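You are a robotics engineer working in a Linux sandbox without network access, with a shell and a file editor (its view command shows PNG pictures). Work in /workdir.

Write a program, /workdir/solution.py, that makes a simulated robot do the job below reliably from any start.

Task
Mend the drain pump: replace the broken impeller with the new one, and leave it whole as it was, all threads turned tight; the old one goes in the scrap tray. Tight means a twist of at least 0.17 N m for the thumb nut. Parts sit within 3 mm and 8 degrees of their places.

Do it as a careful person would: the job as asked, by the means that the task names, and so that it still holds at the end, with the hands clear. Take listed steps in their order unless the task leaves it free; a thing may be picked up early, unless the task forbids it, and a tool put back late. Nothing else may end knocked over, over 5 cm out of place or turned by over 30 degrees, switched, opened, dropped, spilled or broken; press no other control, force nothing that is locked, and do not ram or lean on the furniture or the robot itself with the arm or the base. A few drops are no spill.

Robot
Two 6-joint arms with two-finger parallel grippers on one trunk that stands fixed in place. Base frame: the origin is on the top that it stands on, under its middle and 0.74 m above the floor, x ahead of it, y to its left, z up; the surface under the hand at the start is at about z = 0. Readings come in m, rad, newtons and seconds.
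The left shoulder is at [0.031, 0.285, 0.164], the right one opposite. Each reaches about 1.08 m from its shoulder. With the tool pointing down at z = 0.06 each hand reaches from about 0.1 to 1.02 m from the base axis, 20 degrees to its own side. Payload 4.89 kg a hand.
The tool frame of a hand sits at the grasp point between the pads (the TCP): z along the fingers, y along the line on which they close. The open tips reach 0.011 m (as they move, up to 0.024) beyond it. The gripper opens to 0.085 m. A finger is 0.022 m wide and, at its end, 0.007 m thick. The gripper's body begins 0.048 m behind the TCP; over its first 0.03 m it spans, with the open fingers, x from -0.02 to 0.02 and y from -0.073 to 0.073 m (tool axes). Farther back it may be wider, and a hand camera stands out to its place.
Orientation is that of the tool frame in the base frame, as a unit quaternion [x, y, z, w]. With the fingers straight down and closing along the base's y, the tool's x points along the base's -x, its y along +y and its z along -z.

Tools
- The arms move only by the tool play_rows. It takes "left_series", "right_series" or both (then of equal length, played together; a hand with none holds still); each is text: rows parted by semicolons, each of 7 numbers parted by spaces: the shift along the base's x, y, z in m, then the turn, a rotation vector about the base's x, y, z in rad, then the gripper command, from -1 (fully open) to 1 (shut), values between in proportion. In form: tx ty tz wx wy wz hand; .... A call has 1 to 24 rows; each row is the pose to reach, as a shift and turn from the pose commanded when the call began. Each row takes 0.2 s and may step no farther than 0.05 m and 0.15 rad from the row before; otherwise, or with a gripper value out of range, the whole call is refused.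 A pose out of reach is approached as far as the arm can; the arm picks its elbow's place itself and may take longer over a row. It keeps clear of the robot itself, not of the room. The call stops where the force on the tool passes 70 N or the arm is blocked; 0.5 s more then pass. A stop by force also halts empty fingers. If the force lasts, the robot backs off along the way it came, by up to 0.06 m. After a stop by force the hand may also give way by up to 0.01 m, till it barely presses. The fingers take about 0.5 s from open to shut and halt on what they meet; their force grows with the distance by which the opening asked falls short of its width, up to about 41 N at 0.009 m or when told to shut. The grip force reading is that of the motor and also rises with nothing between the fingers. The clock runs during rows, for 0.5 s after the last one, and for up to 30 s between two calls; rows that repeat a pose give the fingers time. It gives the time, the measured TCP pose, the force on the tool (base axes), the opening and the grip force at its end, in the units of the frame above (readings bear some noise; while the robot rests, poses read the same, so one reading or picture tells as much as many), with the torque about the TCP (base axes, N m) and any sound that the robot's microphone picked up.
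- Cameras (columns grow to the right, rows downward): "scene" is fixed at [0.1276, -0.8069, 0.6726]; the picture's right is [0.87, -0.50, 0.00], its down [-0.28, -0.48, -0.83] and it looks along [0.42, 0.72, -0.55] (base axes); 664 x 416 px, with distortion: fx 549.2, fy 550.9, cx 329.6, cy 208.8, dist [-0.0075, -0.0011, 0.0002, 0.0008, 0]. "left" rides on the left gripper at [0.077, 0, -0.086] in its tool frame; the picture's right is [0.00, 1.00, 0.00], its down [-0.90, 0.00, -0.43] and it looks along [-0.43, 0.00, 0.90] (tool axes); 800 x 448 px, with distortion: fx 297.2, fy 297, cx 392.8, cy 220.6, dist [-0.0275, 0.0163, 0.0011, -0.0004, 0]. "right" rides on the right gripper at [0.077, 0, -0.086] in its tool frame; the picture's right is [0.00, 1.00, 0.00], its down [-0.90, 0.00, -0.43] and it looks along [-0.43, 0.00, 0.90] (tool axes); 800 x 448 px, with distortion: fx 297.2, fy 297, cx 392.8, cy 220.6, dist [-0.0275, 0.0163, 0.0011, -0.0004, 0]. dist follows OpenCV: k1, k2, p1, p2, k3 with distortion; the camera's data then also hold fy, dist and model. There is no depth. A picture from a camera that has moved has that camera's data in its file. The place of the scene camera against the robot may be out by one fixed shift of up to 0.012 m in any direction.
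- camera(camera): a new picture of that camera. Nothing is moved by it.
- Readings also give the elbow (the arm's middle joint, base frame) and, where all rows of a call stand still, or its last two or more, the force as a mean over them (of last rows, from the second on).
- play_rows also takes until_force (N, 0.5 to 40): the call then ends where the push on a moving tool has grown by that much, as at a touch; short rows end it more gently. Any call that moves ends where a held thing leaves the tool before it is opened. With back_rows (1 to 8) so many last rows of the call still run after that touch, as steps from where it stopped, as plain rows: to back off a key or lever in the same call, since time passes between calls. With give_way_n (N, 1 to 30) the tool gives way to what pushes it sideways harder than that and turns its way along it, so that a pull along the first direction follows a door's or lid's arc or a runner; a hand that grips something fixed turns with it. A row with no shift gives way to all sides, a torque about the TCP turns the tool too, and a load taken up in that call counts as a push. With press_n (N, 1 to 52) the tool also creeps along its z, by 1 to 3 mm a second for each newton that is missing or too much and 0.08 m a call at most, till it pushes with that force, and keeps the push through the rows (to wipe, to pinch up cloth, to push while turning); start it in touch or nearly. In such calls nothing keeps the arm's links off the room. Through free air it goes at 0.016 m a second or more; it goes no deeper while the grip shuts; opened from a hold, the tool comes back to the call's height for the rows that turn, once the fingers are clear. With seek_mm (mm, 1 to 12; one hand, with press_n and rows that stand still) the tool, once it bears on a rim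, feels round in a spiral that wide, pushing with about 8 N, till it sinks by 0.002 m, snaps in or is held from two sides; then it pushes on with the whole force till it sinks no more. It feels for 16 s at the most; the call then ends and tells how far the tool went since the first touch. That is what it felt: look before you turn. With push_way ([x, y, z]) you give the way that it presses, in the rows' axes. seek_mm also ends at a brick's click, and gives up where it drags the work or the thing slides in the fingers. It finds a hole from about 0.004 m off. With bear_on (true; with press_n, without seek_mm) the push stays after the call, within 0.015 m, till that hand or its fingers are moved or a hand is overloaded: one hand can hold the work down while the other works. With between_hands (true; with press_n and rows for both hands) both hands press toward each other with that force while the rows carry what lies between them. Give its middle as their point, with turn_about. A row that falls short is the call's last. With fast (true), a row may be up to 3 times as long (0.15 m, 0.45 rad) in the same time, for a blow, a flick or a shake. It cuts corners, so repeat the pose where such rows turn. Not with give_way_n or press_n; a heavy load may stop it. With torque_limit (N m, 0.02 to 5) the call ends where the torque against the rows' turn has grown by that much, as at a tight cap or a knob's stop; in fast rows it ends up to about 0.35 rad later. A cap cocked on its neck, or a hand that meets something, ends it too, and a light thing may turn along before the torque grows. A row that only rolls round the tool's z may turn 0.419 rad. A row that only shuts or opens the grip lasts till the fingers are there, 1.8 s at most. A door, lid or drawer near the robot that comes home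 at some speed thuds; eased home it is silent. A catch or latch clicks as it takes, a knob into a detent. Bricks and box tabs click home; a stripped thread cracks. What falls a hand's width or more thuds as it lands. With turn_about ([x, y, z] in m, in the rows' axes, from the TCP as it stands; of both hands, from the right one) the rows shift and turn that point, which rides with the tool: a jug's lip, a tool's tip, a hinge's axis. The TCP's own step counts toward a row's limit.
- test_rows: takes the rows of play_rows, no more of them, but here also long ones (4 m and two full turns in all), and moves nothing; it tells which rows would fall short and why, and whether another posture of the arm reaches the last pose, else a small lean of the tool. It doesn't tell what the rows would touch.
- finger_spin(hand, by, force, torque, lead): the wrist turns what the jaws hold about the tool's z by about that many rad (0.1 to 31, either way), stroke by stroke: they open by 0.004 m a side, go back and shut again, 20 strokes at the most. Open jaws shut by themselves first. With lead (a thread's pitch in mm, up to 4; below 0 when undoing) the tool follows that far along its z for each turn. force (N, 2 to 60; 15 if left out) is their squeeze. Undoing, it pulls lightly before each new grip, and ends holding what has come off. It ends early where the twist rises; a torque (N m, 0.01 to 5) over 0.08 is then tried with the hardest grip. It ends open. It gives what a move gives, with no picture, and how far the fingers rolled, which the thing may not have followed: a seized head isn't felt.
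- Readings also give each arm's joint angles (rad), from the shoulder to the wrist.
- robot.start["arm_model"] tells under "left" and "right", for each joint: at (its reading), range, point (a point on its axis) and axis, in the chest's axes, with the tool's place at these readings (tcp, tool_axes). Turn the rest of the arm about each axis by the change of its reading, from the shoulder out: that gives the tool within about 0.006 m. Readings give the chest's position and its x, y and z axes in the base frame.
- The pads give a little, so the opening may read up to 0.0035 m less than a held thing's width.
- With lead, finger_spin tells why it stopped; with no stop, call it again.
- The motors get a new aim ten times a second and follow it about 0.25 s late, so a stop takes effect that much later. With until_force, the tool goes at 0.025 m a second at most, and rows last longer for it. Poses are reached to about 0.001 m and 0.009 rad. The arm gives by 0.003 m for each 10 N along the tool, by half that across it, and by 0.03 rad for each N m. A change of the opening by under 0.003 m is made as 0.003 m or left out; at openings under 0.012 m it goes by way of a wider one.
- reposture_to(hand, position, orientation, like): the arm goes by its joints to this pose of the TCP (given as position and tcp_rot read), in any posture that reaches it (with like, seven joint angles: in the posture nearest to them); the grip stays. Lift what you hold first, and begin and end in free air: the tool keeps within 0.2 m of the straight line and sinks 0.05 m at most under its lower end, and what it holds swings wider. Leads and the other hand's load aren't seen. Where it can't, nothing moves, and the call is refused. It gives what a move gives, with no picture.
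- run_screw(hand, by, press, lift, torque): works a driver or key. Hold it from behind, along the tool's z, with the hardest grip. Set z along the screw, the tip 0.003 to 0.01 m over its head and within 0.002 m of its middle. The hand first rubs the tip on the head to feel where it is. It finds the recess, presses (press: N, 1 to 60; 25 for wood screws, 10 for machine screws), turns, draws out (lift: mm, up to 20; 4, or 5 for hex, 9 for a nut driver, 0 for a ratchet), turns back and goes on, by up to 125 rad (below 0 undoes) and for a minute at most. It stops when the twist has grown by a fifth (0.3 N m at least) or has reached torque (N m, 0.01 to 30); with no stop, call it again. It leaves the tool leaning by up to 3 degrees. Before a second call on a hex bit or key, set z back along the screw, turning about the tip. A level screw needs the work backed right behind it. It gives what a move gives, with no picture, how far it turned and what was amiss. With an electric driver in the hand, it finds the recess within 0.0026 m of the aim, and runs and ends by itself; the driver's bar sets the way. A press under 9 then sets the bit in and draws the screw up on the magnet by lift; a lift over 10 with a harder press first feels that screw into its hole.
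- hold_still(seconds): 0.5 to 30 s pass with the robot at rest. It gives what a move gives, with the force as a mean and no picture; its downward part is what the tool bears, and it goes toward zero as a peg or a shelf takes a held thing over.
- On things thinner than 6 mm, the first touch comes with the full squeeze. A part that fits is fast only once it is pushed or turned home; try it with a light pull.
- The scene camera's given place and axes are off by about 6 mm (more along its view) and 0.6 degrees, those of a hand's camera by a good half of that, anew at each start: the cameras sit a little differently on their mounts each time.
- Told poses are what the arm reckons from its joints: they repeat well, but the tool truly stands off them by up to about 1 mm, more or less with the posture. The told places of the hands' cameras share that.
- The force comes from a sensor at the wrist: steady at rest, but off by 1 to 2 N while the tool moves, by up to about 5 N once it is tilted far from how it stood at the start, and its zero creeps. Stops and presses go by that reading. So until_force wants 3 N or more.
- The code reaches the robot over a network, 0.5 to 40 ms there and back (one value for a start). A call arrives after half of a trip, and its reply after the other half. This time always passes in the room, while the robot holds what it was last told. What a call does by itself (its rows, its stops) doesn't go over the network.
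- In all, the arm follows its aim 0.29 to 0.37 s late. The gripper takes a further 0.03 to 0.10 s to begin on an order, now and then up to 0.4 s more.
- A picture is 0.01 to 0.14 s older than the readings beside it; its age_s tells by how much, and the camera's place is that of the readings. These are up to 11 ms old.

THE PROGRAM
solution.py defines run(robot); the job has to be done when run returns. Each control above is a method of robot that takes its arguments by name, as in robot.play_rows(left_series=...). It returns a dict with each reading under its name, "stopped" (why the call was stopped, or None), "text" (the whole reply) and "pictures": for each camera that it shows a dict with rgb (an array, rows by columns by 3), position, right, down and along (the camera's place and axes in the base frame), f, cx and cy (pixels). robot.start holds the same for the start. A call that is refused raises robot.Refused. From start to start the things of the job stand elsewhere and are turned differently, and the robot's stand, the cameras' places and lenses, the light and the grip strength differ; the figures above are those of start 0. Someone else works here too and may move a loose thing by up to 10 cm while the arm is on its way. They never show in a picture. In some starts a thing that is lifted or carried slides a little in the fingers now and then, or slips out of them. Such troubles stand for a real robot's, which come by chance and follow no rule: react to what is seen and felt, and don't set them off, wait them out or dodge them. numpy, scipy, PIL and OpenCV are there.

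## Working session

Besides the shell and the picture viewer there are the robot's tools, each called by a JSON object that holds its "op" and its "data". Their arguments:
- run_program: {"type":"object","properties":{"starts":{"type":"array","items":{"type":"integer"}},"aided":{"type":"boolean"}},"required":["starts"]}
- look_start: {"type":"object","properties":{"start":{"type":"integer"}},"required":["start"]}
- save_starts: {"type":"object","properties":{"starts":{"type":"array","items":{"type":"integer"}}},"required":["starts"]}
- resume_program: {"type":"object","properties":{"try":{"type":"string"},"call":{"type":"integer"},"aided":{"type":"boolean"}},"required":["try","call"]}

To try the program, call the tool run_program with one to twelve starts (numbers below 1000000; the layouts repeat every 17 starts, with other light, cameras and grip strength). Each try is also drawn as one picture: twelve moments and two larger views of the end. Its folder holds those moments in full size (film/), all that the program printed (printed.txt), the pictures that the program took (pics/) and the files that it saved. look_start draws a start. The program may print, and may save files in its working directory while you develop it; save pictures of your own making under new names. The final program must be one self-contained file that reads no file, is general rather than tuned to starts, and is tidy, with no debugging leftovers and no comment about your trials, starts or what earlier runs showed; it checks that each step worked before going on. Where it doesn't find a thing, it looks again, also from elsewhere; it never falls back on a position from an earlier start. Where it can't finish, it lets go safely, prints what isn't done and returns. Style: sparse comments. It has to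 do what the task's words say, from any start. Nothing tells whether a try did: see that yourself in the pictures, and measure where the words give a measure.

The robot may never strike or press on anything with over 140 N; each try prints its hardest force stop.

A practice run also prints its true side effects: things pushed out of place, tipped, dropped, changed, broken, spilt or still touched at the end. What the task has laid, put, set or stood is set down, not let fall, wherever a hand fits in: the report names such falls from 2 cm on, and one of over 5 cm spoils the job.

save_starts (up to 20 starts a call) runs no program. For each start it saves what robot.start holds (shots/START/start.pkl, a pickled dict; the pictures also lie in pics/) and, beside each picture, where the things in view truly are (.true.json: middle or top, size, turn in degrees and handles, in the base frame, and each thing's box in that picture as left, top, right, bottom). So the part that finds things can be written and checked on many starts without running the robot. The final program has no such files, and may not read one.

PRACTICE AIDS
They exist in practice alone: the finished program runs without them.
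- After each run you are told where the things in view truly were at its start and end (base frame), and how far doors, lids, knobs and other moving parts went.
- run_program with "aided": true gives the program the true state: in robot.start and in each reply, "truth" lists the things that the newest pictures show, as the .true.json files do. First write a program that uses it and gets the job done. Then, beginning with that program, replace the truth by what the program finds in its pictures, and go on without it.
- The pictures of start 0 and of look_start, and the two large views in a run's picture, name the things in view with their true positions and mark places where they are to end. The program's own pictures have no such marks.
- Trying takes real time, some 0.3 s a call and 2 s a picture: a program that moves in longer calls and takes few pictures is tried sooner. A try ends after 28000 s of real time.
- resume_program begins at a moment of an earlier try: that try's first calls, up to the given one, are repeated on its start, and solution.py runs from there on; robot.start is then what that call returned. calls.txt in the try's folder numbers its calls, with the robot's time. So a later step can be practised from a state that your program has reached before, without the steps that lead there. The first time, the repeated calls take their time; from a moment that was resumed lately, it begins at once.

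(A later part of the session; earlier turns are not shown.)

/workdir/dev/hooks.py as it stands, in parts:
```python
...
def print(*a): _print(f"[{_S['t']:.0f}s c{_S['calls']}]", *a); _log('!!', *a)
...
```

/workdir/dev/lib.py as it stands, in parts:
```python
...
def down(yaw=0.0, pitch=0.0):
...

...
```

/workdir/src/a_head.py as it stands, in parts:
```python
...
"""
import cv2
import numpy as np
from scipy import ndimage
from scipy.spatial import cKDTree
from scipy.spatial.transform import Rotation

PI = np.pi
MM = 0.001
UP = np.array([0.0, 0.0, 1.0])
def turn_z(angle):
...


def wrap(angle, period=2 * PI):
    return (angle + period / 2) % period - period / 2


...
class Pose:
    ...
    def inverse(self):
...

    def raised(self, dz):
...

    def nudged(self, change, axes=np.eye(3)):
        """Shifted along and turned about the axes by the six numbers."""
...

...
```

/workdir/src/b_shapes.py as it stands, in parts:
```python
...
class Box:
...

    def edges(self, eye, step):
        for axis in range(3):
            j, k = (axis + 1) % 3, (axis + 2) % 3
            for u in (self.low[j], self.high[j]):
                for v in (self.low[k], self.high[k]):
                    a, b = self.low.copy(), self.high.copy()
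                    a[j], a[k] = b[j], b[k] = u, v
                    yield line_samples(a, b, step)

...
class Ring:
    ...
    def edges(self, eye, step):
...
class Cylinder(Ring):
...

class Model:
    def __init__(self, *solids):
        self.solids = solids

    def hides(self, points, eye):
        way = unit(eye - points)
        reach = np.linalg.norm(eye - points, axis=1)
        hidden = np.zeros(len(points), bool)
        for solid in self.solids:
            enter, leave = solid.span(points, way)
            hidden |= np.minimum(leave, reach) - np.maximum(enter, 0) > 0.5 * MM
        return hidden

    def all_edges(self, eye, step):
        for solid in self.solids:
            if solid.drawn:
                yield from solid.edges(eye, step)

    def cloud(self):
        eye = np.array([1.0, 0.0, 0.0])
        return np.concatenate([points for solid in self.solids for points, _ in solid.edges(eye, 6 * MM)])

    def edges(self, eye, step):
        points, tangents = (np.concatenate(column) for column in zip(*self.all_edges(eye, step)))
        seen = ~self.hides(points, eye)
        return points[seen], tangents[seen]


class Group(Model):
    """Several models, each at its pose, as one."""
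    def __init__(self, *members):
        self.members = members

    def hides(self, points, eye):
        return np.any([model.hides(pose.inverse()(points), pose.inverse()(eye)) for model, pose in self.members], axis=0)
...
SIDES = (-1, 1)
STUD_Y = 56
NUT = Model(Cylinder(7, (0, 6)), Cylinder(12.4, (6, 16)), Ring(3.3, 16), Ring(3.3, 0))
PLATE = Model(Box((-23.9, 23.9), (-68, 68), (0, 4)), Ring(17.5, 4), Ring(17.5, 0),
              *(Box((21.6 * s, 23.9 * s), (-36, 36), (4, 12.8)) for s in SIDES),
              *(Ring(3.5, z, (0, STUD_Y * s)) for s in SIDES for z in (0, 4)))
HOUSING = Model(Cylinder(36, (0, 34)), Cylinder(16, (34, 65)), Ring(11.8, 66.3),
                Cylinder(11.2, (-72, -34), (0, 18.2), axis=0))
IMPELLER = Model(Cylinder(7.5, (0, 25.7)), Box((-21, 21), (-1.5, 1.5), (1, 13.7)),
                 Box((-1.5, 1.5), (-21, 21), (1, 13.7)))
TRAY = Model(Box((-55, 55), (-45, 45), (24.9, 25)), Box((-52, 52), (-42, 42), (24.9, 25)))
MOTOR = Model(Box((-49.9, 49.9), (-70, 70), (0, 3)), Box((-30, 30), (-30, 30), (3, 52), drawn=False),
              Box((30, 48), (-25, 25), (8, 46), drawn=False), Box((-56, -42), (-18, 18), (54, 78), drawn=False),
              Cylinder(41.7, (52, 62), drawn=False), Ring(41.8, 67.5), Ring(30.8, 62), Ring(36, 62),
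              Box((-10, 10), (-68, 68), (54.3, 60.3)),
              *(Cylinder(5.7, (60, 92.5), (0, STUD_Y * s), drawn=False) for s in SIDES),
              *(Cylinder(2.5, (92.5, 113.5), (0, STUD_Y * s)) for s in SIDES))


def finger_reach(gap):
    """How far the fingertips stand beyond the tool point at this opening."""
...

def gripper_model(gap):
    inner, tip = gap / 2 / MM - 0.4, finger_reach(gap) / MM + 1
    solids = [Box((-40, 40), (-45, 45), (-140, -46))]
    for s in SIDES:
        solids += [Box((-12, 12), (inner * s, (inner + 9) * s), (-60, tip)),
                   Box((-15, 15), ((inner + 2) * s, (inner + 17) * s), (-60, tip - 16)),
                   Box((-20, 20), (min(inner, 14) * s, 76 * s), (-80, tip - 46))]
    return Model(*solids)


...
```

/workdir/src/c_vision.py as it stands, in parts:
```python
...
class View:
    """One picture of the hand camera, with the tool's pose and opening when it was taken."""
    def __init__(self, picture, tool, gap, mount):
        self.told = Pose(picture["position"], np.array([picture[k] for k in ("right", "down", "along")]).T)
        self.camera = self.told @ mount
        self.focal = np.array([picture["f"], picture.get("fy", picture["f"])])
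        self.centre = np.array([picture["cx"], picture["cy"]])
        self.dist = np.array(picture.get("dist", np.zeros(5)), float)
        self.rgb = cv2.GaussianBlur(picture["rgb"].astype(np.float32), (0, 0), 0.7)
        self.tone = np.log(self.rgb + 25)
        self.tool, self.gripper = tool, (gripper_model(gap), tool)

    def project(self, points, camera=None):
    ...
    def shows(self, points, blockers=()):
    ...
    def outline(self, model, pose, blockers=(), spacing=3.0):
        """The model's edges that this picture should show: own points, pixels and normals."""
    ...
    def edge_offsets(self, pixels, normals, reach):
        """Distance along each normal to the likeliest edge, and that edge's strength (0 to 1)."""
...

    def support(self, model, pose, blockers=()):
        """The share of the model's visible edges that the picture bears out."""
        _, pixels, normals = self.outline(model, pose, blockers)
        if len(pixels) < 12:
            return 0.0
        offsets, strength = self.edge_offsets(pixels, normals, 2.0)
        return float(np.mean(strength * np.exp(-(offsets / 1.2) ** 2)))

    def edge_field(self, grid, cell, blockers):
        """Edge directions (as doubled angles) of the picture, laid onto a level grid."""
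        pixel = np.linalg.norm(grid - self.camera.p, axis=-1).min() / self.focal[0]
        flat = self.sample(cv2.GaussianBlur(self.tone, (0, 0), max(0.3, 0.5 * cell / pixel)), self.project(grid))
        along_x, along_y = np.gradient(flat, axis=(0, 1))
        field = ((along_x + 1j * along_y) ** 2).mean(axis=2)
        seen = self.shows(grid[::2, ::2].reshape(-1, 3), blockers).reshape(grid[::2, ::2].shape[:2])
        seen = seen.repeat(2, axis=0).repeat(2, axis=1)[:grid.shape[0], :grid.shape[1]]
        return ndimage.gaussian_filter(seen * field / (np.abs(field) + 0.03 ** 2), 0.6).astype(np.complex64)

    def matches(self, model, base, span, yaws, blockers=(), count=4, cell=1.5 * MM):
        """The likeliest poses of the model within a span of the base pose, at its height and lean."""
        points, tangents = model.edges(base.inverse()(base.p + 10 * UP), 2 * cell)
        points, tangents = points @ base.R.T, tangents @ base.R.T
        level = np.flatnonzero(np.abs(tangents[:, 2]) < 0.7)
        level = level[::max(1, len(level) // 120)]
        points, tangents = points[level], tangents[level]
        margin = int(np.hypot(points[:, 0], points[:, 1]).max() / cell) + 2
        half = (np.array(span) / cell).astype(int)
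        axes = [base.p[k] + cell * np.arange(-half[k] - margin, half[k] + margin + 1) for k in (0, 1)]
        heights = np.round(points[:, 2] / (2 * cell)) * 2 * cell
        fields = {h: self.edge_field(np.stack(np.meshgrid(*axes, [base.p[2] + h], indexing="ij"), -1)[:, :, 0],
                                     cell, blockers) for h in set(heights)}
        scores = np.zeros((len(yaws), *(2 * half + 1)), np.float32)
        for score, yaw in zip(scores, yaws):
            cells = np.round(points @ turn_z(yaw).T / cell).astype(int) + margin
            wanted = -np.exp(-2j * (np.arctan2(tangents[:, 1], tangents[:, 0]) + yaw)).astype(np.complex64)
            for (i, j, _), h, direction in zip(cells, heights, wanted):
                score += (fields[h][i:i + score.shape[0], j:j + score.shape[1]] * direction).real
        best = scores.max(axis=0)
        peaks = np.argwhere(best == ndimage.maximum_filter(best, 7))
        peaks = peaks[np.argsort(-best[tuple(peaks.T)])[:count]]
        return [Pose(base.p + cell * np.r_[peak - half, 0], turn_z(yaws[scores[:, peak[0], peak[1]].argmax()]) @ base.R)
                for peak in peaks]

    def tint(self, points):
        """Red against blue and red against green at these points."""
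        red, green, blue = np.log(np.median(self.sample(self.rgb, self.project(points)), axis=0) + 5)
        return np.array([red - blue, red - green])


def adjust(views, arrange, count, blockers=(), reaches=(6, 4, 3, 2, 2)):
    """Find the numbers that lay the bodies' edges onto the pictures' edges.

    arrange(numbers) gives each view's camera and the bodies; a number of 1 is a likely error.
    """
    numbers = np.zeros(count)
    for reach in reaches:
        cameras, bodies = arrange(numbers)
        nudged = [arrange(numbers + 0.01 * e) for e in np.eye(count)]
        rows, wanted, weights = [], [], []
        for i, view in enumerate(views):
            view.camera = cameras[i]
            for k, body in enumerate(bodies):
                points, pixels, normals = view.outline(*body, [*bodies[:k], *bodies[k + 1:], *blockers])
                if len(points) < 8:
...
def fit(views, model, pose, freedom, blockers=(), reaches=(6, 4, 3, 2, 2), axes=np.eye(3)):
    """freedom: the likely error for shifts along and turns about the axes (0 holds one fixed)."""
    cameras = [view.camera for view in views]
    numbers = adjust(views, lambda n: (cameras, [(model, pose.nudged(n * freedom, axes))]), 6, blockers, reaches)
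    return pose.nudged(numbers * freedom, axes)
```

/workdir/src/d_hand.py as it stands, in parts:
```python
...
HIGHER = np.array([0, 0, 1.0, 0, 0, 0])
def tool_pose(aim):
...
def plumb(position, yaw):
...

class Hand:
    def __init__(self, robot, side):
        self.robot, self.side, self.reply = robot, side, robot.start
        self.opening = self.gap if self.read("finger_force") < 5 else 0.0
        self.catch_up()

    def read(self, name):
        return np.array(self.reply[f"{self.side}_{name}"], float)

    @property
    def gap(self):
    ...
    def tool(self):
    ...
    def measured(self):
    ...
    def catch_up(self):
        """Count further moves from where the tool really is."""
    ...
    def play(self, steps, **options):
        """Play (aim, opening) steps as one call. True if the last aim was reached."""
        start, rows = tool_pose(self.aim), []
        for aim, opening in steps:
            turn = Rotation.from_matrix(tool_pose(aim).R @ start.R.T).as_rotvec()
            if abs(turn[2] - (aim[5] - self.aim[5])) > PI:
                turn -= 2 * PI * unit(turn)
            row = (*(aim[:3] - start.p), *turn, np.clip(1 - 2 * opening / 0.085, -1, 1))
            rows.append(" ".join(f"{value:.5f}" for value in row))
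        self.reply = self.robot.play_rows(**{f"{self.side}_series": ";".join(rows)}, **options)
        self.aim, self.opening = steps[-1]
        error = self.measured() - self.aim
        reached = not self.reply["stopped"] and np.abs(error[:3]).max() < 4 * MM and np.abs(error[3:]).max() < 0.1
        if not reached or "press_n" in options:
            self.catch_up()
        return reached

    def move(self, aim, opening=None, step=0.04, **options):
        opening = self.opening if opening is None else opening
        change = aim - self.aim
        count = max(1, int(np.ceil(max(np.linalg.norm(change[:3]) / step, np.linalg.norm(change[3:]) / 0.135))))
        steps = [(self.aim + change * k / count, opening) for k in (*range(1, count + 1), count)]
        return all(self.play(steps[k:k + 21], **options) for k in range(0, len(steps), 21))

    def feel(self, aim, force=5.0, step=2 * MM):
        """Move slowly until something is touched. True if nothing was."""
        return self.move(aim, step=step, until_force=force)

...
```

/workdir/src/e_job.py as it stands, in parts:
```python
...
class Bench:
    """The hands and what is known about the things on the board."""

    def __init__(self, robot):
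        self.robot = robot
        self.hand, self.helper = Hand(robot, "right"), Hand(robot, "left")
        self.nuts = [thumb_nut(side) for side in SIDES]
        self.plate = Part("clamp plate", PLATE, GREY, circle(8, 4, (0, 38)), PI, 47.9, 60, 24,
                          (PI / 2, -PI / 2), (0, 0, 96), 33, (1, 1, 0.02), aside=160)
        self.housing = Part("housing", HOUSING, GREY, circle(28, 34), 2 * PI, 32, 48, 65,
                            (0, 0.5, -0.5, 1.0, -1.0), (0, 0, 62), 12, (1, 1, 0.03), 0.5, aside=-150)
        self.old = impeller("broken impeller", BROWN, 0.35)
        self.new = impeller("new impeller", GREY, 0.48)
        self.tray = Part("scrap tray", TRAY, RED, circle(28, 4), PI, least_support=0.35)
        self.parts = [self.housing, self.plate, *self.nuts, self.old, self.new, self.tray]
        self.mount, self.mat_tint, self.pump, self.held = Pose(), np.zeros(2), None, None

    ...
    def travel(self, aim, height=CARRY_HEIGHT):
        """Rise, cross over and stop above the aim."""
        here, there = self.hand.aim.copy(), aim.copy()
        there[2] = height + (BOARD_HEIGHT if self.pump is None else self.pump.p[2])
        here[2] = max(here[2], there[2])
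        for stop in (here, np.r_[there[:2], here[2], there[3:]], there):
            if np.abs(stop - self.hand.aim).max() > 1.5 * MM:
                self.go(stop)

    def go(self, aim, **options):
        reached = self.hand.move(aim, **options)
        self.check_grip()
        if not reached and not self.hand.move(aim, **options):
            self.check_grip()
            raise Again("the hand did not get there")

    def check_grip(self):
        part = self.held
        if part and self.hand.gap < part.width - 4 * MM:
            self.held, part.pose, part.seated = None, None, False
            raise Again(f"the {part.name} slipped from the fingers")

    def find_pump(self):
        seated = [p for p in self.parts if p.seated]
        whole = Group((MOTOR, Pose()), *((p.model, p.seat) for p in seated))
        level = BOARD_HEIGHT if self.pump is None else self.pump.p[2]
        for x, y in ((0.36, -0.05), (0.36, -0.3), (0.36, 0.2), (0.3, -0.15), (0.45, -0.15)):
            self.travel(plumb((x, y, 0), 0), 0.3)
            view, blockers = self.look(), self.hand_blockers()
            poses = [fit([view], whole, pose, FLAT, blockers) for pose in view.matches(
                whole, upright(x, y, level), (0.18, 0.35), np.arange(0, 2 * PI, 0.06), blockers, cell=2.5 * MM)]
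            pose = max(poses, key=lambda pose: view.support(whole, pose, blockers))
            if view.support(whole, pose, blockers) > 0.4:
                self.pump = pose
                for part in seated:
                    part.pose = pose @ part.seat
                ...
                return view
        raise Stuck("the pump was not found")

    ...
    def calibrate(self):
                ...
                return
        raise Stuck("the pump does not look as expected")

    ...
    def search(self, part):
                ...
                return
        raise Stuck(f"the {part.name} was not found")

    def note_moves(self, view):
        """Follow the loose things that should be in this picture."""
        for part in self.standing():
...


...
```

```bash
cd /workdir && cp -r src src_v1 && python - <<'EOF'
import re
def sub(path, old, new):
    s = open(path).read(); assert s.count(old) == 1, (path, old, s.count(old)); open(path, 'w').write(s.replace(old, new))
def cut(path, start, end, new):
    s = open(path).read(); a = s.index(start); b = s.index(end, a) if end else len(s); open(path, 'w').write(s[:a] + new + s[b:])

sub('src/a_head.py', 'import cv2\n', 'from functools import lru_cache\nfrom itertools import product\n\nimport cv2\n')
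sub('src/a_head.py', 'from scipy.spatial import cKDTree\n', 'from scipy.optimize import least_squares\nfrom scipy.spatial import cKDTree\n')
sub('src/a_head.py', 'def wrap(', '''def turn_y(angle):
    return Rotation.from_rotvec([0, angle, 0]).as_matrix()


def wrap(''')

B = 'src/b_shapes.py'
sub(B, '''class Model:
    def __init__(self, *solids):
        self.solids = solids
''', '''class Model:
    def __init__(self, *solids):
        self.solids = solids
        eye = np.array([1.0, 0.0, 0.0])
        self.cloud = np.concatenate([points for solid in solids for points, _ in solid.edges(eye, 6 * MM)])
''')
cut(B, '    def cloud(self):', '    def edges(self, eye, step):\n        points, tangents = (np', '')
sub(B, '''        self.members = members
''', '''        self.members = members
        self.cloud = np.concatenate([pose(model.cloud) for model, pose in members])
''')
sub(B, '''              *(Cylinder(2.5, (92.5, 113.5), (0, STUD_Y * s)) for s in SIDES))
''', '''              *(Cylinder(2.5, (92.5, 113.5), (0, STUD_Y * s)) for s in SIDES),
              *(Box(s * np.array(x), t * np.array(y), (0, 8), drawn=False) for s, t in product(SIDES, SIDES)
                for x, y in (((12.5, 30), (71, 78)), ((50, 57.5), (36, 54)))))
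''')
cut(B, 'def gripper_model(gap):', None, '''def gripper_boxes(gap):
    inner, tip = gap / 2 / MM - 0.4, finger_reach(gap) / MM + 1
    boxes = [Box((-26, 26), (-45, 45), (-76, -46)), Box((-40, 40), (-45, 45), (-140, -76))]
    for s in SIDES:
        boxes += [Box((-12, 12), (inner * s, (inner + 9) * s), (-60, tip)),
                  Box((-15, 15), ((inner + 2) * s, (inner + 17) * s), (-60, tip - 16)),
                  Box((-20, 20), (min(inner, 14) * s, 76 * s), (-80, tip - 46))]
    return boxes


@lru_cache(maxsize=64)
def hand_model(gap):
    return Model(*gripper_boxes(gap), Box((40, 100), (-25, 25), (-120, -66)))


def distances_from_hand(tool, gap, points):
    """How far each point stays from the hand and its camera as they come in along the tool's z."""
    local, distances = tool.inverse()(points), []
    for box in hand_model(gap).solids:
        outside = np.maximum(np.maximum(box.low - local, local - box.high), 0)
        outside[:, 2] = np.maximum(local[:, 2] - box.high[2], 0)
        distances.append(np.linalg.norm(outside, axis=1))
    return np.min(distances, axis=0)
''')

C = 'src/c_vision.py'
sub(C, '(gripper_model(gap), tool)', '(Model(*gripper_boxes(gap)), tool)')
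cut(C, '    def support(self', '    def edge_field', '''    def evidence(self, model, pose, blockers=()):
        """For each visible edge point of the model, how well the picture bears it out (0 to 1)."""
        _, pixels, normals = self.outline(model, pose, blockers)
        if not len(pixels):
            return np.zeros(0)
        offsets, strength = self.edge_offsets(pixels, normals, 2.0)
        return strength * np.exp(-(offsets / 1.2) ** 2)

''')
cut(C, '    def matches(self', '    def tint', '')
sub(C, '''

def adjust(''', '''

def support(views, model, pose, blockers=()):
    """The share of the model's visible edges that the pictures bear out."""
    evidence = np.concatenate([view.evidence(model, pose, blockers) for view in views])
    return evidence.sum() / max(len(evidence), 25 * len(views))


def matches(views, model, period, lies, low, high, blockers=(), count=4, cell=1.5 * MM):
    """The likeliest poses of the model with its lowest point between two corners, best first.

    Each lie (a rotation) is tried at all yaws and gives up to count poses.
    """
    cells, directions = np.array([cell, cell, 2 * cell]), 12
    size = ((np.array(high) - low) / cells).astype(int) + 1
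    shapes = []
    for lie in lies:
        points, tangents = (column @ lie.T for column in model.edges(10 * UP @ lie, 2 * cell))
        level = np.flatnonzero(np.abs(tangents[:, 2]) < 0.7)
        level = level[::max(1, len(level) // 100)]
        origin = -(model.cloud @ lie[2]).min() * UP
        shapes.append((lie, origin, points[level] + origin, np.arctan2(tangents[level, 1], tangents[level, 0])))
    every = np.concatenate([shape[2] for shape in shapes])
    margin = int(np.hypot(every[:, 0], every[:, 1]).max() / cell) + 2
    axes = [low[k] + cell * np.arange(-margin, size[k] + margin) for k in (0, 1)]
    levels = {h + k for h in np.round(every[:, 2] / cells[2]).astype(int) for k in range(size[2])}
    volume = np.zeros((directions, max(levels) + 1, len(axes[0]), len(axes[1])), np.float32)
    phases = -np.exp(-2j * PI * np.arange(directions) / directions)[:, None, None]
    for h in levels:
        grid = np.stack(np.meshgrid(*axes, [low[2] + h * cells[2]], indexing="ij"), -1)[:, :, 0]
        volume[:, h] = (phases * sum(view.edge_field(grid, cell, blockers) for view in views)).real

    found = []
    for lie, origin, points, angles in shapes:
        best, best_yaw = np.full(size[[2, 0, 1]], -np.inf), np.zeros(size[[2, 0, 1]])
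        for yaw in np.arange(0, period if abs(lie[2, 2]) > 0.999 else 2 * PI, 2 / margin):
            spots = np.round(points @ turn_z(yaw).T / cells).astype(int) + (margin, margin, 0)
            score = np.zeros(best.shape, np.float32)
            for (i, j, h), d in zip(spots, np.round((angles + yaw) / PI * directions).astype(int) % directions):
                score += volume[d, h:h + size[2], i:i + size[0], j:j + size[1]]
            best_yaw[score > best], best = yaw, np.maximum(best, score)
        peaks = np.argwhere(best == ndimage.maximum_filter(best, 7))
        for h, i, j in peaks[np.argsort(-best[tuple(peaks.T)])[:count]]:
            pose = Pose(low + cells * (i, j, h) + origin, turn_z(best_yaw[h, i, j]) @ lie)
            found.append((best[h, i, j] / len(points), pose))
    return [pose for _, pose in sorted(found, key=lambda pair: -pair[0])]


def adjust(''')

D = 'src/d_hand.py'
cut(D, '        error = self.measured() - self.aim', '    def feel', '''        fell_short = self.reply["stopped"] or any("out of reach" in key for key in self.reply)
        if fell_short or "press_n" in options:
            self.catch_up()
        return not fell_short

    def move(self, *aims, opening=None, step=0.04, **options):
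        opening = self.opening if opening is None else opening
        way = []
        for start, end in zip((self.aim, *aims), aims):
            way += list(np.linspace(start, end, row_count(start, end, step) + 1)[1:])
        steps = [(aim, opening) for aim in (*way, way[-1])]
        return all(self.play(steps[k:k + 24], **options) for k in range(0, len(steps), 24))

''')
sub(D, '''

class Hand:''', '''

def row_count(start, end, step):
    change = end - start
    return max(1, int(np.ceil(max(np.linalg.norm(change[:3]) / step, np.linalg.norm(change[3:]) / 0.135))))


class Hand:''')
EOF
grep -rn "out of reach" runs/*/log.txt | head -3 | cut -c1-400; sed -n 30,50p src/d_hand.py
```

```text
class Hand:
    def __init__(self, robot, side):
        self.robot, self.side, self.reply = robot, side, robot.start
        self.opening = self.gap if self.read("finger_force") < 5 else 0.0
        self.catch_up()

    def read(self, name):
        return np.array(self.reply[f"{self.side}_{name}"], float)

    @property
    def gap(self):
        return float(self.read("finger_gap"))

    @property
    def tool(self):
        return Pose(self.read("position"), Rotation.from_quat(self.read("tcp_rot")).as_matrix())

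    @property
    def middle_yaw(self):
        """The yaw at which the wrist is in the middle of its range."""
        return self.read("joint angles")[0] * (1 if self.side == "right" else -1)
```

```bash
cd /workdir && python - <<'EOF'
def sub(path, old, new):
    s = open(path).read(); assert s.count(old) == 1, (path, old, s.count(old)); open(path, 'w').write(s.replace(old, new))
D = 'src/d_hand.py'
sub(D, '''        fell_short = self.reply["stopped"] or any("out of reach" in key for key in self.reply)
        if fell_short or "press_n" in options:
            self.catch_up()
        return not fell_short
''', '''        error = np.abs(self.measured() - self.aim)
        give = 0.3 * MM * np.linalg.norm(self.read("ft_force"))
        reached = not self.reply["stopped"] and error[:3].max() < 4 * MM + give and error[3:].max() < 0.1
        if not reached or "press_n" in options:
            self.catch_up()
        return reached
''')
sub(D, 'steps[k:k + 24], **options) for k in range(0, len(steps), 24)', 'steps[k:k + 21], **options) for k in range(0, len(steps), 21)')
EOF
rm src/e_job.py
cat > src/e_parts.py <<'EOF'


# ---------------------------------------------------------------- the parts

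class Stuck(Exception):
    """The job cannot go on."""


class Again(Exception):
    """A part was lost or would not go in, and has to be taken anew."""


def persist(action, tries=12):
    for left in reversed(range(tries)):
        try:
            return action()
        except Again as trouble:
            if not left:
                raise Stuck(trouble)
            print(f"Trying again: {trouble}.")


def circle(radius, z, at=(0, 0)):
    angle = np.arange(8) * PI / 4
    return np.c_[at[0] + radius * np.cos(angle), at[1] + radius * np.sin(angle), np.full(8, z)] * MM


def lies(*tilts):
    """Upright, and tipped by each (tilt, the sides it may tip to)."""
    return [np.eye(3), *(turn_y(tilt) @ turn_z(side) for tilt, sides in tilts for side in sides)]


class Pinch:
    """A way to grip a part, in mm: the level on its axis, its width there, how far the
    fingertips pass that level, the opening to come in with, and the hand's yaws."""

    def __init__(self, level, width, depth, opening, yaws):
        self.level, self.width, self.depth, self.opening = np.array([level, width, depth, opening]) * MM
        self.yaws = yaws

    def tool(self, yaw, pitch=0.0, shift=0.0, depth=None):
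        back = finger_reach(self.width) - (depth or self.depth)
        return tool_pose(np.array([0, 0, self.level, 0, pitch, yaw])) @ Pose((shift, 0, -back))


class Part:
    """Sizes are given in mm. colour: limits of red against blue and against green, compared with the mat;
    period: the turn after which it looks the same; lead_in: the height over its seat at which it first meets
    the pump; play: how it can shift and turn on its seat; aside: how far left of the pump it is best laid down."""

    def __init__(self, name, model, colour, face, period, lies, pinches=(None,), seat=(0, 0, 0), lead_in=0,
                 play=(0, 0, 0), least_support=0.48, aside=250):
        self.name, self.model, self.colour, self.face, self.period = name, model, colour, face, period
        self.lies, self.pinches, self.least_support, self.cloud = lies, pinches, least_support, model.cloud
        self.seat, self.lead_in, self.aside = Pose(np.array(seat) * MM), lead_in * MM, aside * MM
        self.play = np.array([play[0] * MM, play[0] * MM, play[1] * MM, 0, 0, play[2]])
        self.radius = np.hypot(*self.cloud[:, :2].T).max()
        self.cell = 1.5 * MM if self.radius < 0.03 else 2 * MM
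        self.pose, self.lost, self.seated, self.over_seat = None, True, False, 0.0
        self.pinch, self.in_hand, self.misses = pinches[0], None, []


GREY = ((-0.35, -0.2), (0.35, 0.25))
BRASS = ((0.5, -0.1), (3.0, 0.6))
BROWN = ((0.35, 0.08), (3.0, 0.7))
RED = ((0.5, 0.55), (4.0, 4.0))
QUARTERS = np.arange(4) * PI / 2


def thumb_nut(side):
    return Part(f"{'left' if side > 0 else 'right'} thumb nut", NUT, BRASS, circle(8, 16), PI / 18,
                lies(*((tilt, [0]) for tilt in (0.4, 0.84, PI / 2, 2.6, PI))),
                [Pinch(11, 24.8, 7.6, 34, np.arange(12) * PI / 6)],
                (0, side * STUD_Y, 100), 14, (0, 1, 0), aside=side * 35)


def clamp_plate():
    return Part("clamp plate", PLATE, GREY, circle(8, 4, (0, 38)), PI,
                lies((0.2, QUARTERS[:2]), (0.45, QUARTERS[:2]), (0.8, QUARTERS[:2]), (PI, [0])),
                [Pinch(7, 47.9, 4.5, 60, (PI / 2, -PI / 2))], (0, 0, 96), 33, (1, 1, 0.02), aside=160)


def housing():
    return Part("housing", HOUSING, GREY, circle(28, 34), 2 * PI,
                lies((0.3, QUARTERS), (PI / 2, np.arange(6) * PI / 3)),
                [Pinch(52, 32, 10.5, 48, np.roll(np.arange(-5, 11) * PI / 12, -5))],
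                (0, 0, 62), 12, (1, 0.3, 0.03), 0.5, aside=-150)


def impeller(name, colour, least_support):
    return Part(name, IMPELLER, colour, circle(4, 26), PI / 2,
                lies((0.4, (0, PI / 4)), (1.2, [PI / 4]), (1.6, [PI / 4]), (2.1, [PI / 4]), (PI, [0])),
                [Pinch(21, 14.8, 4.5, 26, PI / 2 + np.arange(8) * PI / 4), Pinch(7, 42, 5, 54, QUARTERS)],
                (0, 0, 64), 13, (0, 0, 0.2), least_support)


BOARD_HEIGHT = 0.009
BOARD = np.array([[-0.18, -0.39], [0.12, 0.39]])  # from the pump's axis
TRAY_FLOOR = 4 * MM
LOOK_HEIGHT = 0.2
YAW_RANGE = (-1.6, 2.75)
LEAN_RANGE = np.array([[-0.45, -0.62], [0.45, 0.97]])
ARM_BASES = (((0.06, -0.42), 0.28), ((0.06, 0.42), 0.33))  # and how near the right hand can work to each
FLAT = np.array([3 * MM, 3 * MM, 0, 0, 0, 0.05])
LOOSE = np.array([3 * MM, 3 * MM, 3 * MM, 0.2, 0.2, 0.1])
MOUNT_ERROR = np.repeat([4 * MM, 0.007], 3)

HOLD_DOWN = 42
PITCH = 1 * MM
THREAD = 6.1 * MM
STROKE = 2.62  # half the wrist's swing
TIGHT = 0.25


def workable(aim):
    tool = tool_pose(aim)
    points = tool([(0, 0, 0), (0, 0, -0.22)])[:, :2]
    return (YAW_RANGE[0] <= aim[5] <= YAW_RANGE[1] and (np.clip(aim[3:5], *LEAN_RANGE) == aim[3:5]).all()
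            and all(np.linalg.norm(points - base, axis=1).min() > near - 0.05 for base, near in ARM_BASES))
EOF
cat > src/f_bench.py <<'EOF'


# ---------------------------------------------------------------- finding things

class Bench:
    """The hands and what is known about the things on the board."""

    def __init__(self, robot):
        self.robot = robot
        self.hand, self.helper = Hand(robot, "right"), Hand(robot, "left")
        self.nuts, self.plate, self.housing = [thumb_nut(side) for side in SIDES], clamp_plate(), housing()
        self.old, self.new = impeller("broken impeller", BROWN, 0.35), impeller("new impeller", GREY, 0.48)
        self.tray = Part("scrap tray", TRAY, RED, circle(28, 4), PI, lies(), least_support=0.35)
        self.cover = [self.housing, self.plate, *self.nuts]
        self.parts = [*self.cover, self.old, self.new, self.tray]
        self.mount, self.mat_tint, self.pump, self.held = Pose(), np.zeros(2), None, None

    @property
    def level(self):
        return BOARD_HEIGHT if self.pump is None else self.pump.p[2]

    def look(self):
        picture = self.robot.camera(camera="right")["pictures"]["right"]
        return View(picture, self.hand.tool, self.hand.gap, self.mount)

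    def standing(self, but=None):
        return [p for p in self.parts if not p.lost and p is not but and p is not self.held]

    def hand_blockers(self):
        held = [(self.held.model, self.hand.tool @ self.held.in_hand)] if self.held else []
        return [(hand_model(self.helper.gap), self.helper.tool), *held]

    def blockers(self, but):
        others = [(p.model, p.pose) for p in self.standing(but) if p is not self.tray]
        return [(MOTOR, self.pump), *others, *self.hand_blockers()]

    def obstacles(self, but):
        return np.concatenate([self.pump(MOTOR.cloud), *(p.pose(p.cloud) for p in self.standing(but))])

    def in_tray(self, position):
        return not self.tray.lost and (np.abs(self.tray.pose.inverse()(position)[:2]) < (0.052, 0.042)).all()

    def floor(self, position):
        offset = self.pump.inverse()(position)[:2]
        on_board = (np.clip(offset, *BOARD) == offset).all()
        return self.level + TRAY_FLOOR * self.in_tray(position) - BOARD_HEIGHT * (not on_board)

    def over_floor(self, part, pose):
        return pose(part.cloud)[:, 2].min() - (self.level if part is self.tray else self.floor(pose.p))

    def put_on_seat(self, part, over=0.0):
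        seat = self.pump @ part.seat.raised(over)
        if part.model is IMPELLER and part.pose is not None:
            seat.R = turn_z(part.pose.yaw)
        part.pose, part.lost, part.seated, part.over_seat = seat, False, True, over

    def go(self, *aims, **options):
        reached = self.hand.move(*aims, **options)
        self.check_grip()
        if not reached:
            raise Again("the hand did not get there")

    def travel(self, aim, height=LOOK_HEIGHT):
        """Rise, cross over and stop above the aim."""
        here, there = self.hand.aim.copy(), aim.copy()
        there[2] = self.level + height
        here[2] = max(here[2], there[2])
        for stop in (here, np.r_[there[:2], here[2], there[3:]], there):
            if np.abs(stop - self.hand.aim).max() > 1.5 * MM:
                self.go(stop)

    def grips(self, part):
        return abs(self.hand.gap - part.pinch.width) < 3 * MM

    def check_grip(self):
        part = self.held
        if part and self.hand.gap < part.pinch.width - 4 * MM:
            part.pose, part.lost, part.seated = self.hand.tool @ part.in_hand, True, False
            self.held = None
            raise Again(f"the {part.name} slipped from the fingers")

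    # ------------------------------------------------------------ the pump

    def whole_pump(self):
        return Group((MOTOR, Pose()), *((p.model, p.seat.raised(p.over_seat)) for p in self.cover if p.seated))

    def match_pump(self, view, centre, span):
        whole, blockers = self.whole_pump(), self.hand_blockers()
        centre, span = np.r_[centre[:2], self.level], np.r_[span, 0]
        poses = [fit([view], whole, pose, FLAT, blockers) for pose in matches(
            [view], whole, 2 * PI, lies(), centre - span, centre + span, blockers, cell=2.5 * MM)]
        return max(((support([view], whole, pose, blockers), pose) for pose in poses), key=lambda pair: pair[0])

    def find_pump(self):
        for x, y in ((0.36, -0.05), (0.36, -0.3), (0.36, 0.2), (0.3, -0.15), (0.45, -0.15)):
            self.travel(plumb((x, y, 0), 0), 0.3)
            view = self.look()
            borne, pose = self.match_pump(view, (x, y), (0.18, 0.35))
            if borne > 0.4:
                self.pump = pose
                for part in self.parts:
                    if part.seated:
                        self.put_on_seat(part, part.over_seat)
                mat = pose(np.mgrid[-0.16:0.1:12j, -0.36:0.36:25j, 0:0:1j].reshape(3, -1).T)
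                self.mat_tint = view.tint(mat[view.shows(mat, self.hand_blockers())])
                return view
        raise Stuck("the pump was not found")

    def fit_mount(self, views):
        """Fit the camera's mount and the whole pump to views from all sides. True if they all agree."""
        whole, blockers = self.whole_pump(), self.hand_blockers()
        points, freedom = whole.cloud[::40], FLAT + 2 * MM * HIGHER
        seen = [view.project(self.match_pump(view, self.pump.p, (0.02, 0.02))[1](points)) for view in views]

        def state(numbers):
            return self.mount.nudged(numbers[:6] * MOUNT_ERROR), self.pump.nudged(numbers[6:] * freedom)

        def misfit(numbers):
            mount, pump = state(numbers)
            return np.concatenate([numbers, *((view.project(pump(points), view.told @ mount) - pixels).ravel()
                                              for view, pixels in zip(views, seen))])

        def arrange(numbers):
            mount, pump = state(numbers)
            return [view.told @ mount for view in views], [(whole, pump)]

        rough = least_squares(misfit, np.zeros(12), loss="cauchy", f_scale=2).x
        self.mount, self.pump = state(adjust(views, arrange, rough, blockers, (4, 3, 3, 2, 2, 1.5, 1.5)))
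        for view in views:
            view.camera = view.told @ self.mount
        return min(support([view], whole, self.pump, blockers) for view in views) > 0.45

    def calibrate(self):
        """Learn how the camera really sits on the hand."""
        views = [self.find_pump()]
        x, y, z = self.pump.p
        for aim in (plumb((x, y, z + 0.19), -PI / 2), (x + 0.03, y, z + 0.2, 0, 0.45, 0),
                    (x - 0.04, y, z + 0.175, 0, -0.5, 0), *(plumb((x, y, z + 0.19), yaw) for yaw in QUARTERS[:3])):
            self.go(np.array(aim))
            views.append(self.look())
        if not self.fit_mount(views):
            raise Again("the pump does not look as expected")
        for part in self.cover:
            self.put_on_seat(part)

    def measure_pump(self, views):
        """Fit the pump with all that sits on it. True if the pictures bear it out."""
        seated, blockers = [p for p in self.standing() if p.seated], self.hand_blockers()
        for part in seated:
            self.put_on_seat(part, part.over_seat)
        offsets = [self.pump.inverse() @ p.pose for p in seated]
        freedom = np.array([FLAT, *(p.play for p in seated)])
        free = freedom > 0

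        def arrange(numbers):
            changes = freedom.copy()
            changes[free] *= numbers
            pump = self.pump.nudged(changes[0])
            return [view.camera for view in views], [(MOTOR, pump), *(
                (part.model, pump @ offset.nudged(change)) for part, offset, change in zip(seated, offsets, changes[1:]))]

        bodies = arrange(adjust(views, arrange, np.zeros(free.sum()), blockers, (5, 3, 2, 2, 1.5)))[1]
        if support(views, Group(*bodies), Pose(), blockers) < 0.45:
            return False
        self.pump = bodies[0][1]
        for part, (_, pose) in zip(seated, bodies[1:]):
            part.pose = pose
        return True

    def sits(self, views, part):
        return support(views, part.model, part.pose, self.blockers(part)) > part.least_support - 0.1

    # ------------------------------------------------------------ loose things

    def could_be(self, views, part, pose):
        """Whether the thing there has the part's colour, which a glint may hide in some views, and is not its twin."""
        tints = [view.tint(pose(part.face)) - self.mat_tint for view in views]
        twins = [p.pose.p for p in self.standing(part) if p.model is part.model]
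        return (any((tint > part.colour[0]).all() and (tint < part.colour[1]).all() for tint in tints)
                and all(np.linalg.norm(pose.p - twin) > 0.012 for twin in twins))

    def floor_matches(self, views, part, lies, centre, span, count):
        centre, span = np.r_[centre[:2], self.level], np.r_[span, 0]
        poses = matches(views, part.model, part.period, lies, centre - span, centre + span, self.blockers(part), count,
                        part.cell)
        return [pose.raised(-self.over_floor(part, pose)) for pose in poses]

    def spot(self, view, part, centre=None, span=(0.12, 0.12)):
        """Look for a loose part at its last place, or upright somewhere around. True if it is there."""
        blockers = self.blockers(part)
        poses = self.floor_matches([view], part, lies(), part.pose.p if centre is None else centre, span, 6)
        poses = [fit([view], part.model, pose, FLAT, blockers) for pose in poses]
        poses = [pose for pose in poses if self.could_be([view], part, pose)]
        if not part.lost:
            poses.append(fit([view], part.model, part.pose, FLAT, blockers))
        supports = [support([view], part.model, pose, blockers) for pose in poses]
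        if max(supports, default=0) < part.least_support:
            return False
        part.pose, part.lost = poses[np.argmax(supports)], False
        return True

    def sighted(self, part):
        """Take a picture and measure the part in it; without it there, it counts as lost."""
        view = self.look()
        if not (self.measure_pump([view]) if part.seated else self.spot(view, part)):
            part.lost, part.seated = True, False
        return not part.lost

    def note_moves(self, view):
        """Follow the loose things that should be in this picture."""
        for part in self.standing():
            blockers = self.blockers(part)
            if (not part.seated and view.shows(part.pose(part.face), blockers).all()
                    and support([view], part.model, part.pose, blockers) < part.least_support):
                self.spot(view, part)

    def views_around(self, centre):
        views = []
        for yaw in (-PI / 2, 0, PI / 2, 2.7):
            place = np.clip(centre[:2] - 0.06 * turn_z(yaw)[:2, 0], (0.3, -0.4), (0.48, 0.28))
            self.travel(plumb((*place, 0), yaw), 0.22)
            views.append(self.look())
        return views

    def hunt(self, views, part, centre):
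        """Find a part however it lies, on the floor or on the pump. True if it is there."""
        blockers, scored = self.blockers(part), []
        starts = [(pose, FLAT) for pose in self.floor_matches(views, part, part.lies, centre, (0.15, 0.15), 3)]
        if part is not self.tray and np.abs(centre - self.pump.p)[:2].max() < 0.2:
            corners = self.pump.p + [(-0.075, -0.085, 0.003), (0.06, 0.085, 0.13)]
            starts += [(pose, FLAT + 3 * MM * HIGHER) for pose in
                       matches(views, part.model, part.period, part.lies, *corners, blockers, 3, part.cell)[:8]]
        for (start, plain), tilting in product(starts, (False, True)):
            pose = fit(views, part.model, start, LOOSE if tilting else plain, blockers)
            if self.over_floor(part, pose) > -2.5 * MM and self.could_be(views, part, pose):
                misses = sum(np.linalg.norm(pose.p - place) < 5 * MM for place, _ in part.misses)
                scored.append((support(views, part.model, pose, blockers) - 0.05 * tilting - 0.03 * misses, pose))
        best, pose = max(scored, key=lambda pair: pair[0], default=(0, None))
        if best < part.least_support - 0.05:
            return False
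        part.pose, part.lost = pose, False
        offset = (self.pump @ part.seat).inverse() @ pose
        if (part is not self.tray and pose.tilt < 0.05 and np.hypot(*offset.p[:2]) < 2.5 * MM
                and -3 * MM < offset.p[2] < 8 * MM and abs(wrap(offset.yaw, part.period)) < 0.1 + PI * (part.model is IMPELLER)):
            self.put_on_seat(part, max(offset.p[2], 0))
        return True

    def search(self, part):
        """Look for a lost part around its last place, then all over the board."""
        places = [self.pump((-0.05, y, 0)) for y in (0, -0.2, 0.2, -0.35, 0.35)]
        for centre in [part.pose.p] * (part.pose is not None) + places:
            views = self.views_around(centre)
            if np.abs(centre - self.pump.p)[:2].max() < 0.12 and not self.measure_pump(views):
                self.find_pump()
            if self.hunt(views, part, centre):
                return
        raise Stuck(f"the {part.name} was not found")
EOF
python - <<'EOF'
def sub(path, old, new):
    s = open(path).read(); assert s.count(old) == 1, (path, old, s.count(old)); open(path, 'w').write(s.replace(old, new))
C='/workdir/src/c_vision.py'
sub(C, 'def adjust(views, arrange, count,', 'def adjust(views, arrange, numbers,')
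sub(C, '    numbers = np.zeros(count)\n', '    count = len(numbers)\n')
sub(C, '''    numbers = adjust(views, lambda n: (cameras, [(model, pose.nudged(n * freedom, axes))]), 6, blockers, reaches)
''', '''    numbers = adjust(views, lambda n: (cameras, [(model, pose.nudged(n * freedom, axes))]), np.zeros(6), blockers,
                     reaches)
''')
EOF
```

```text
(no output)
```

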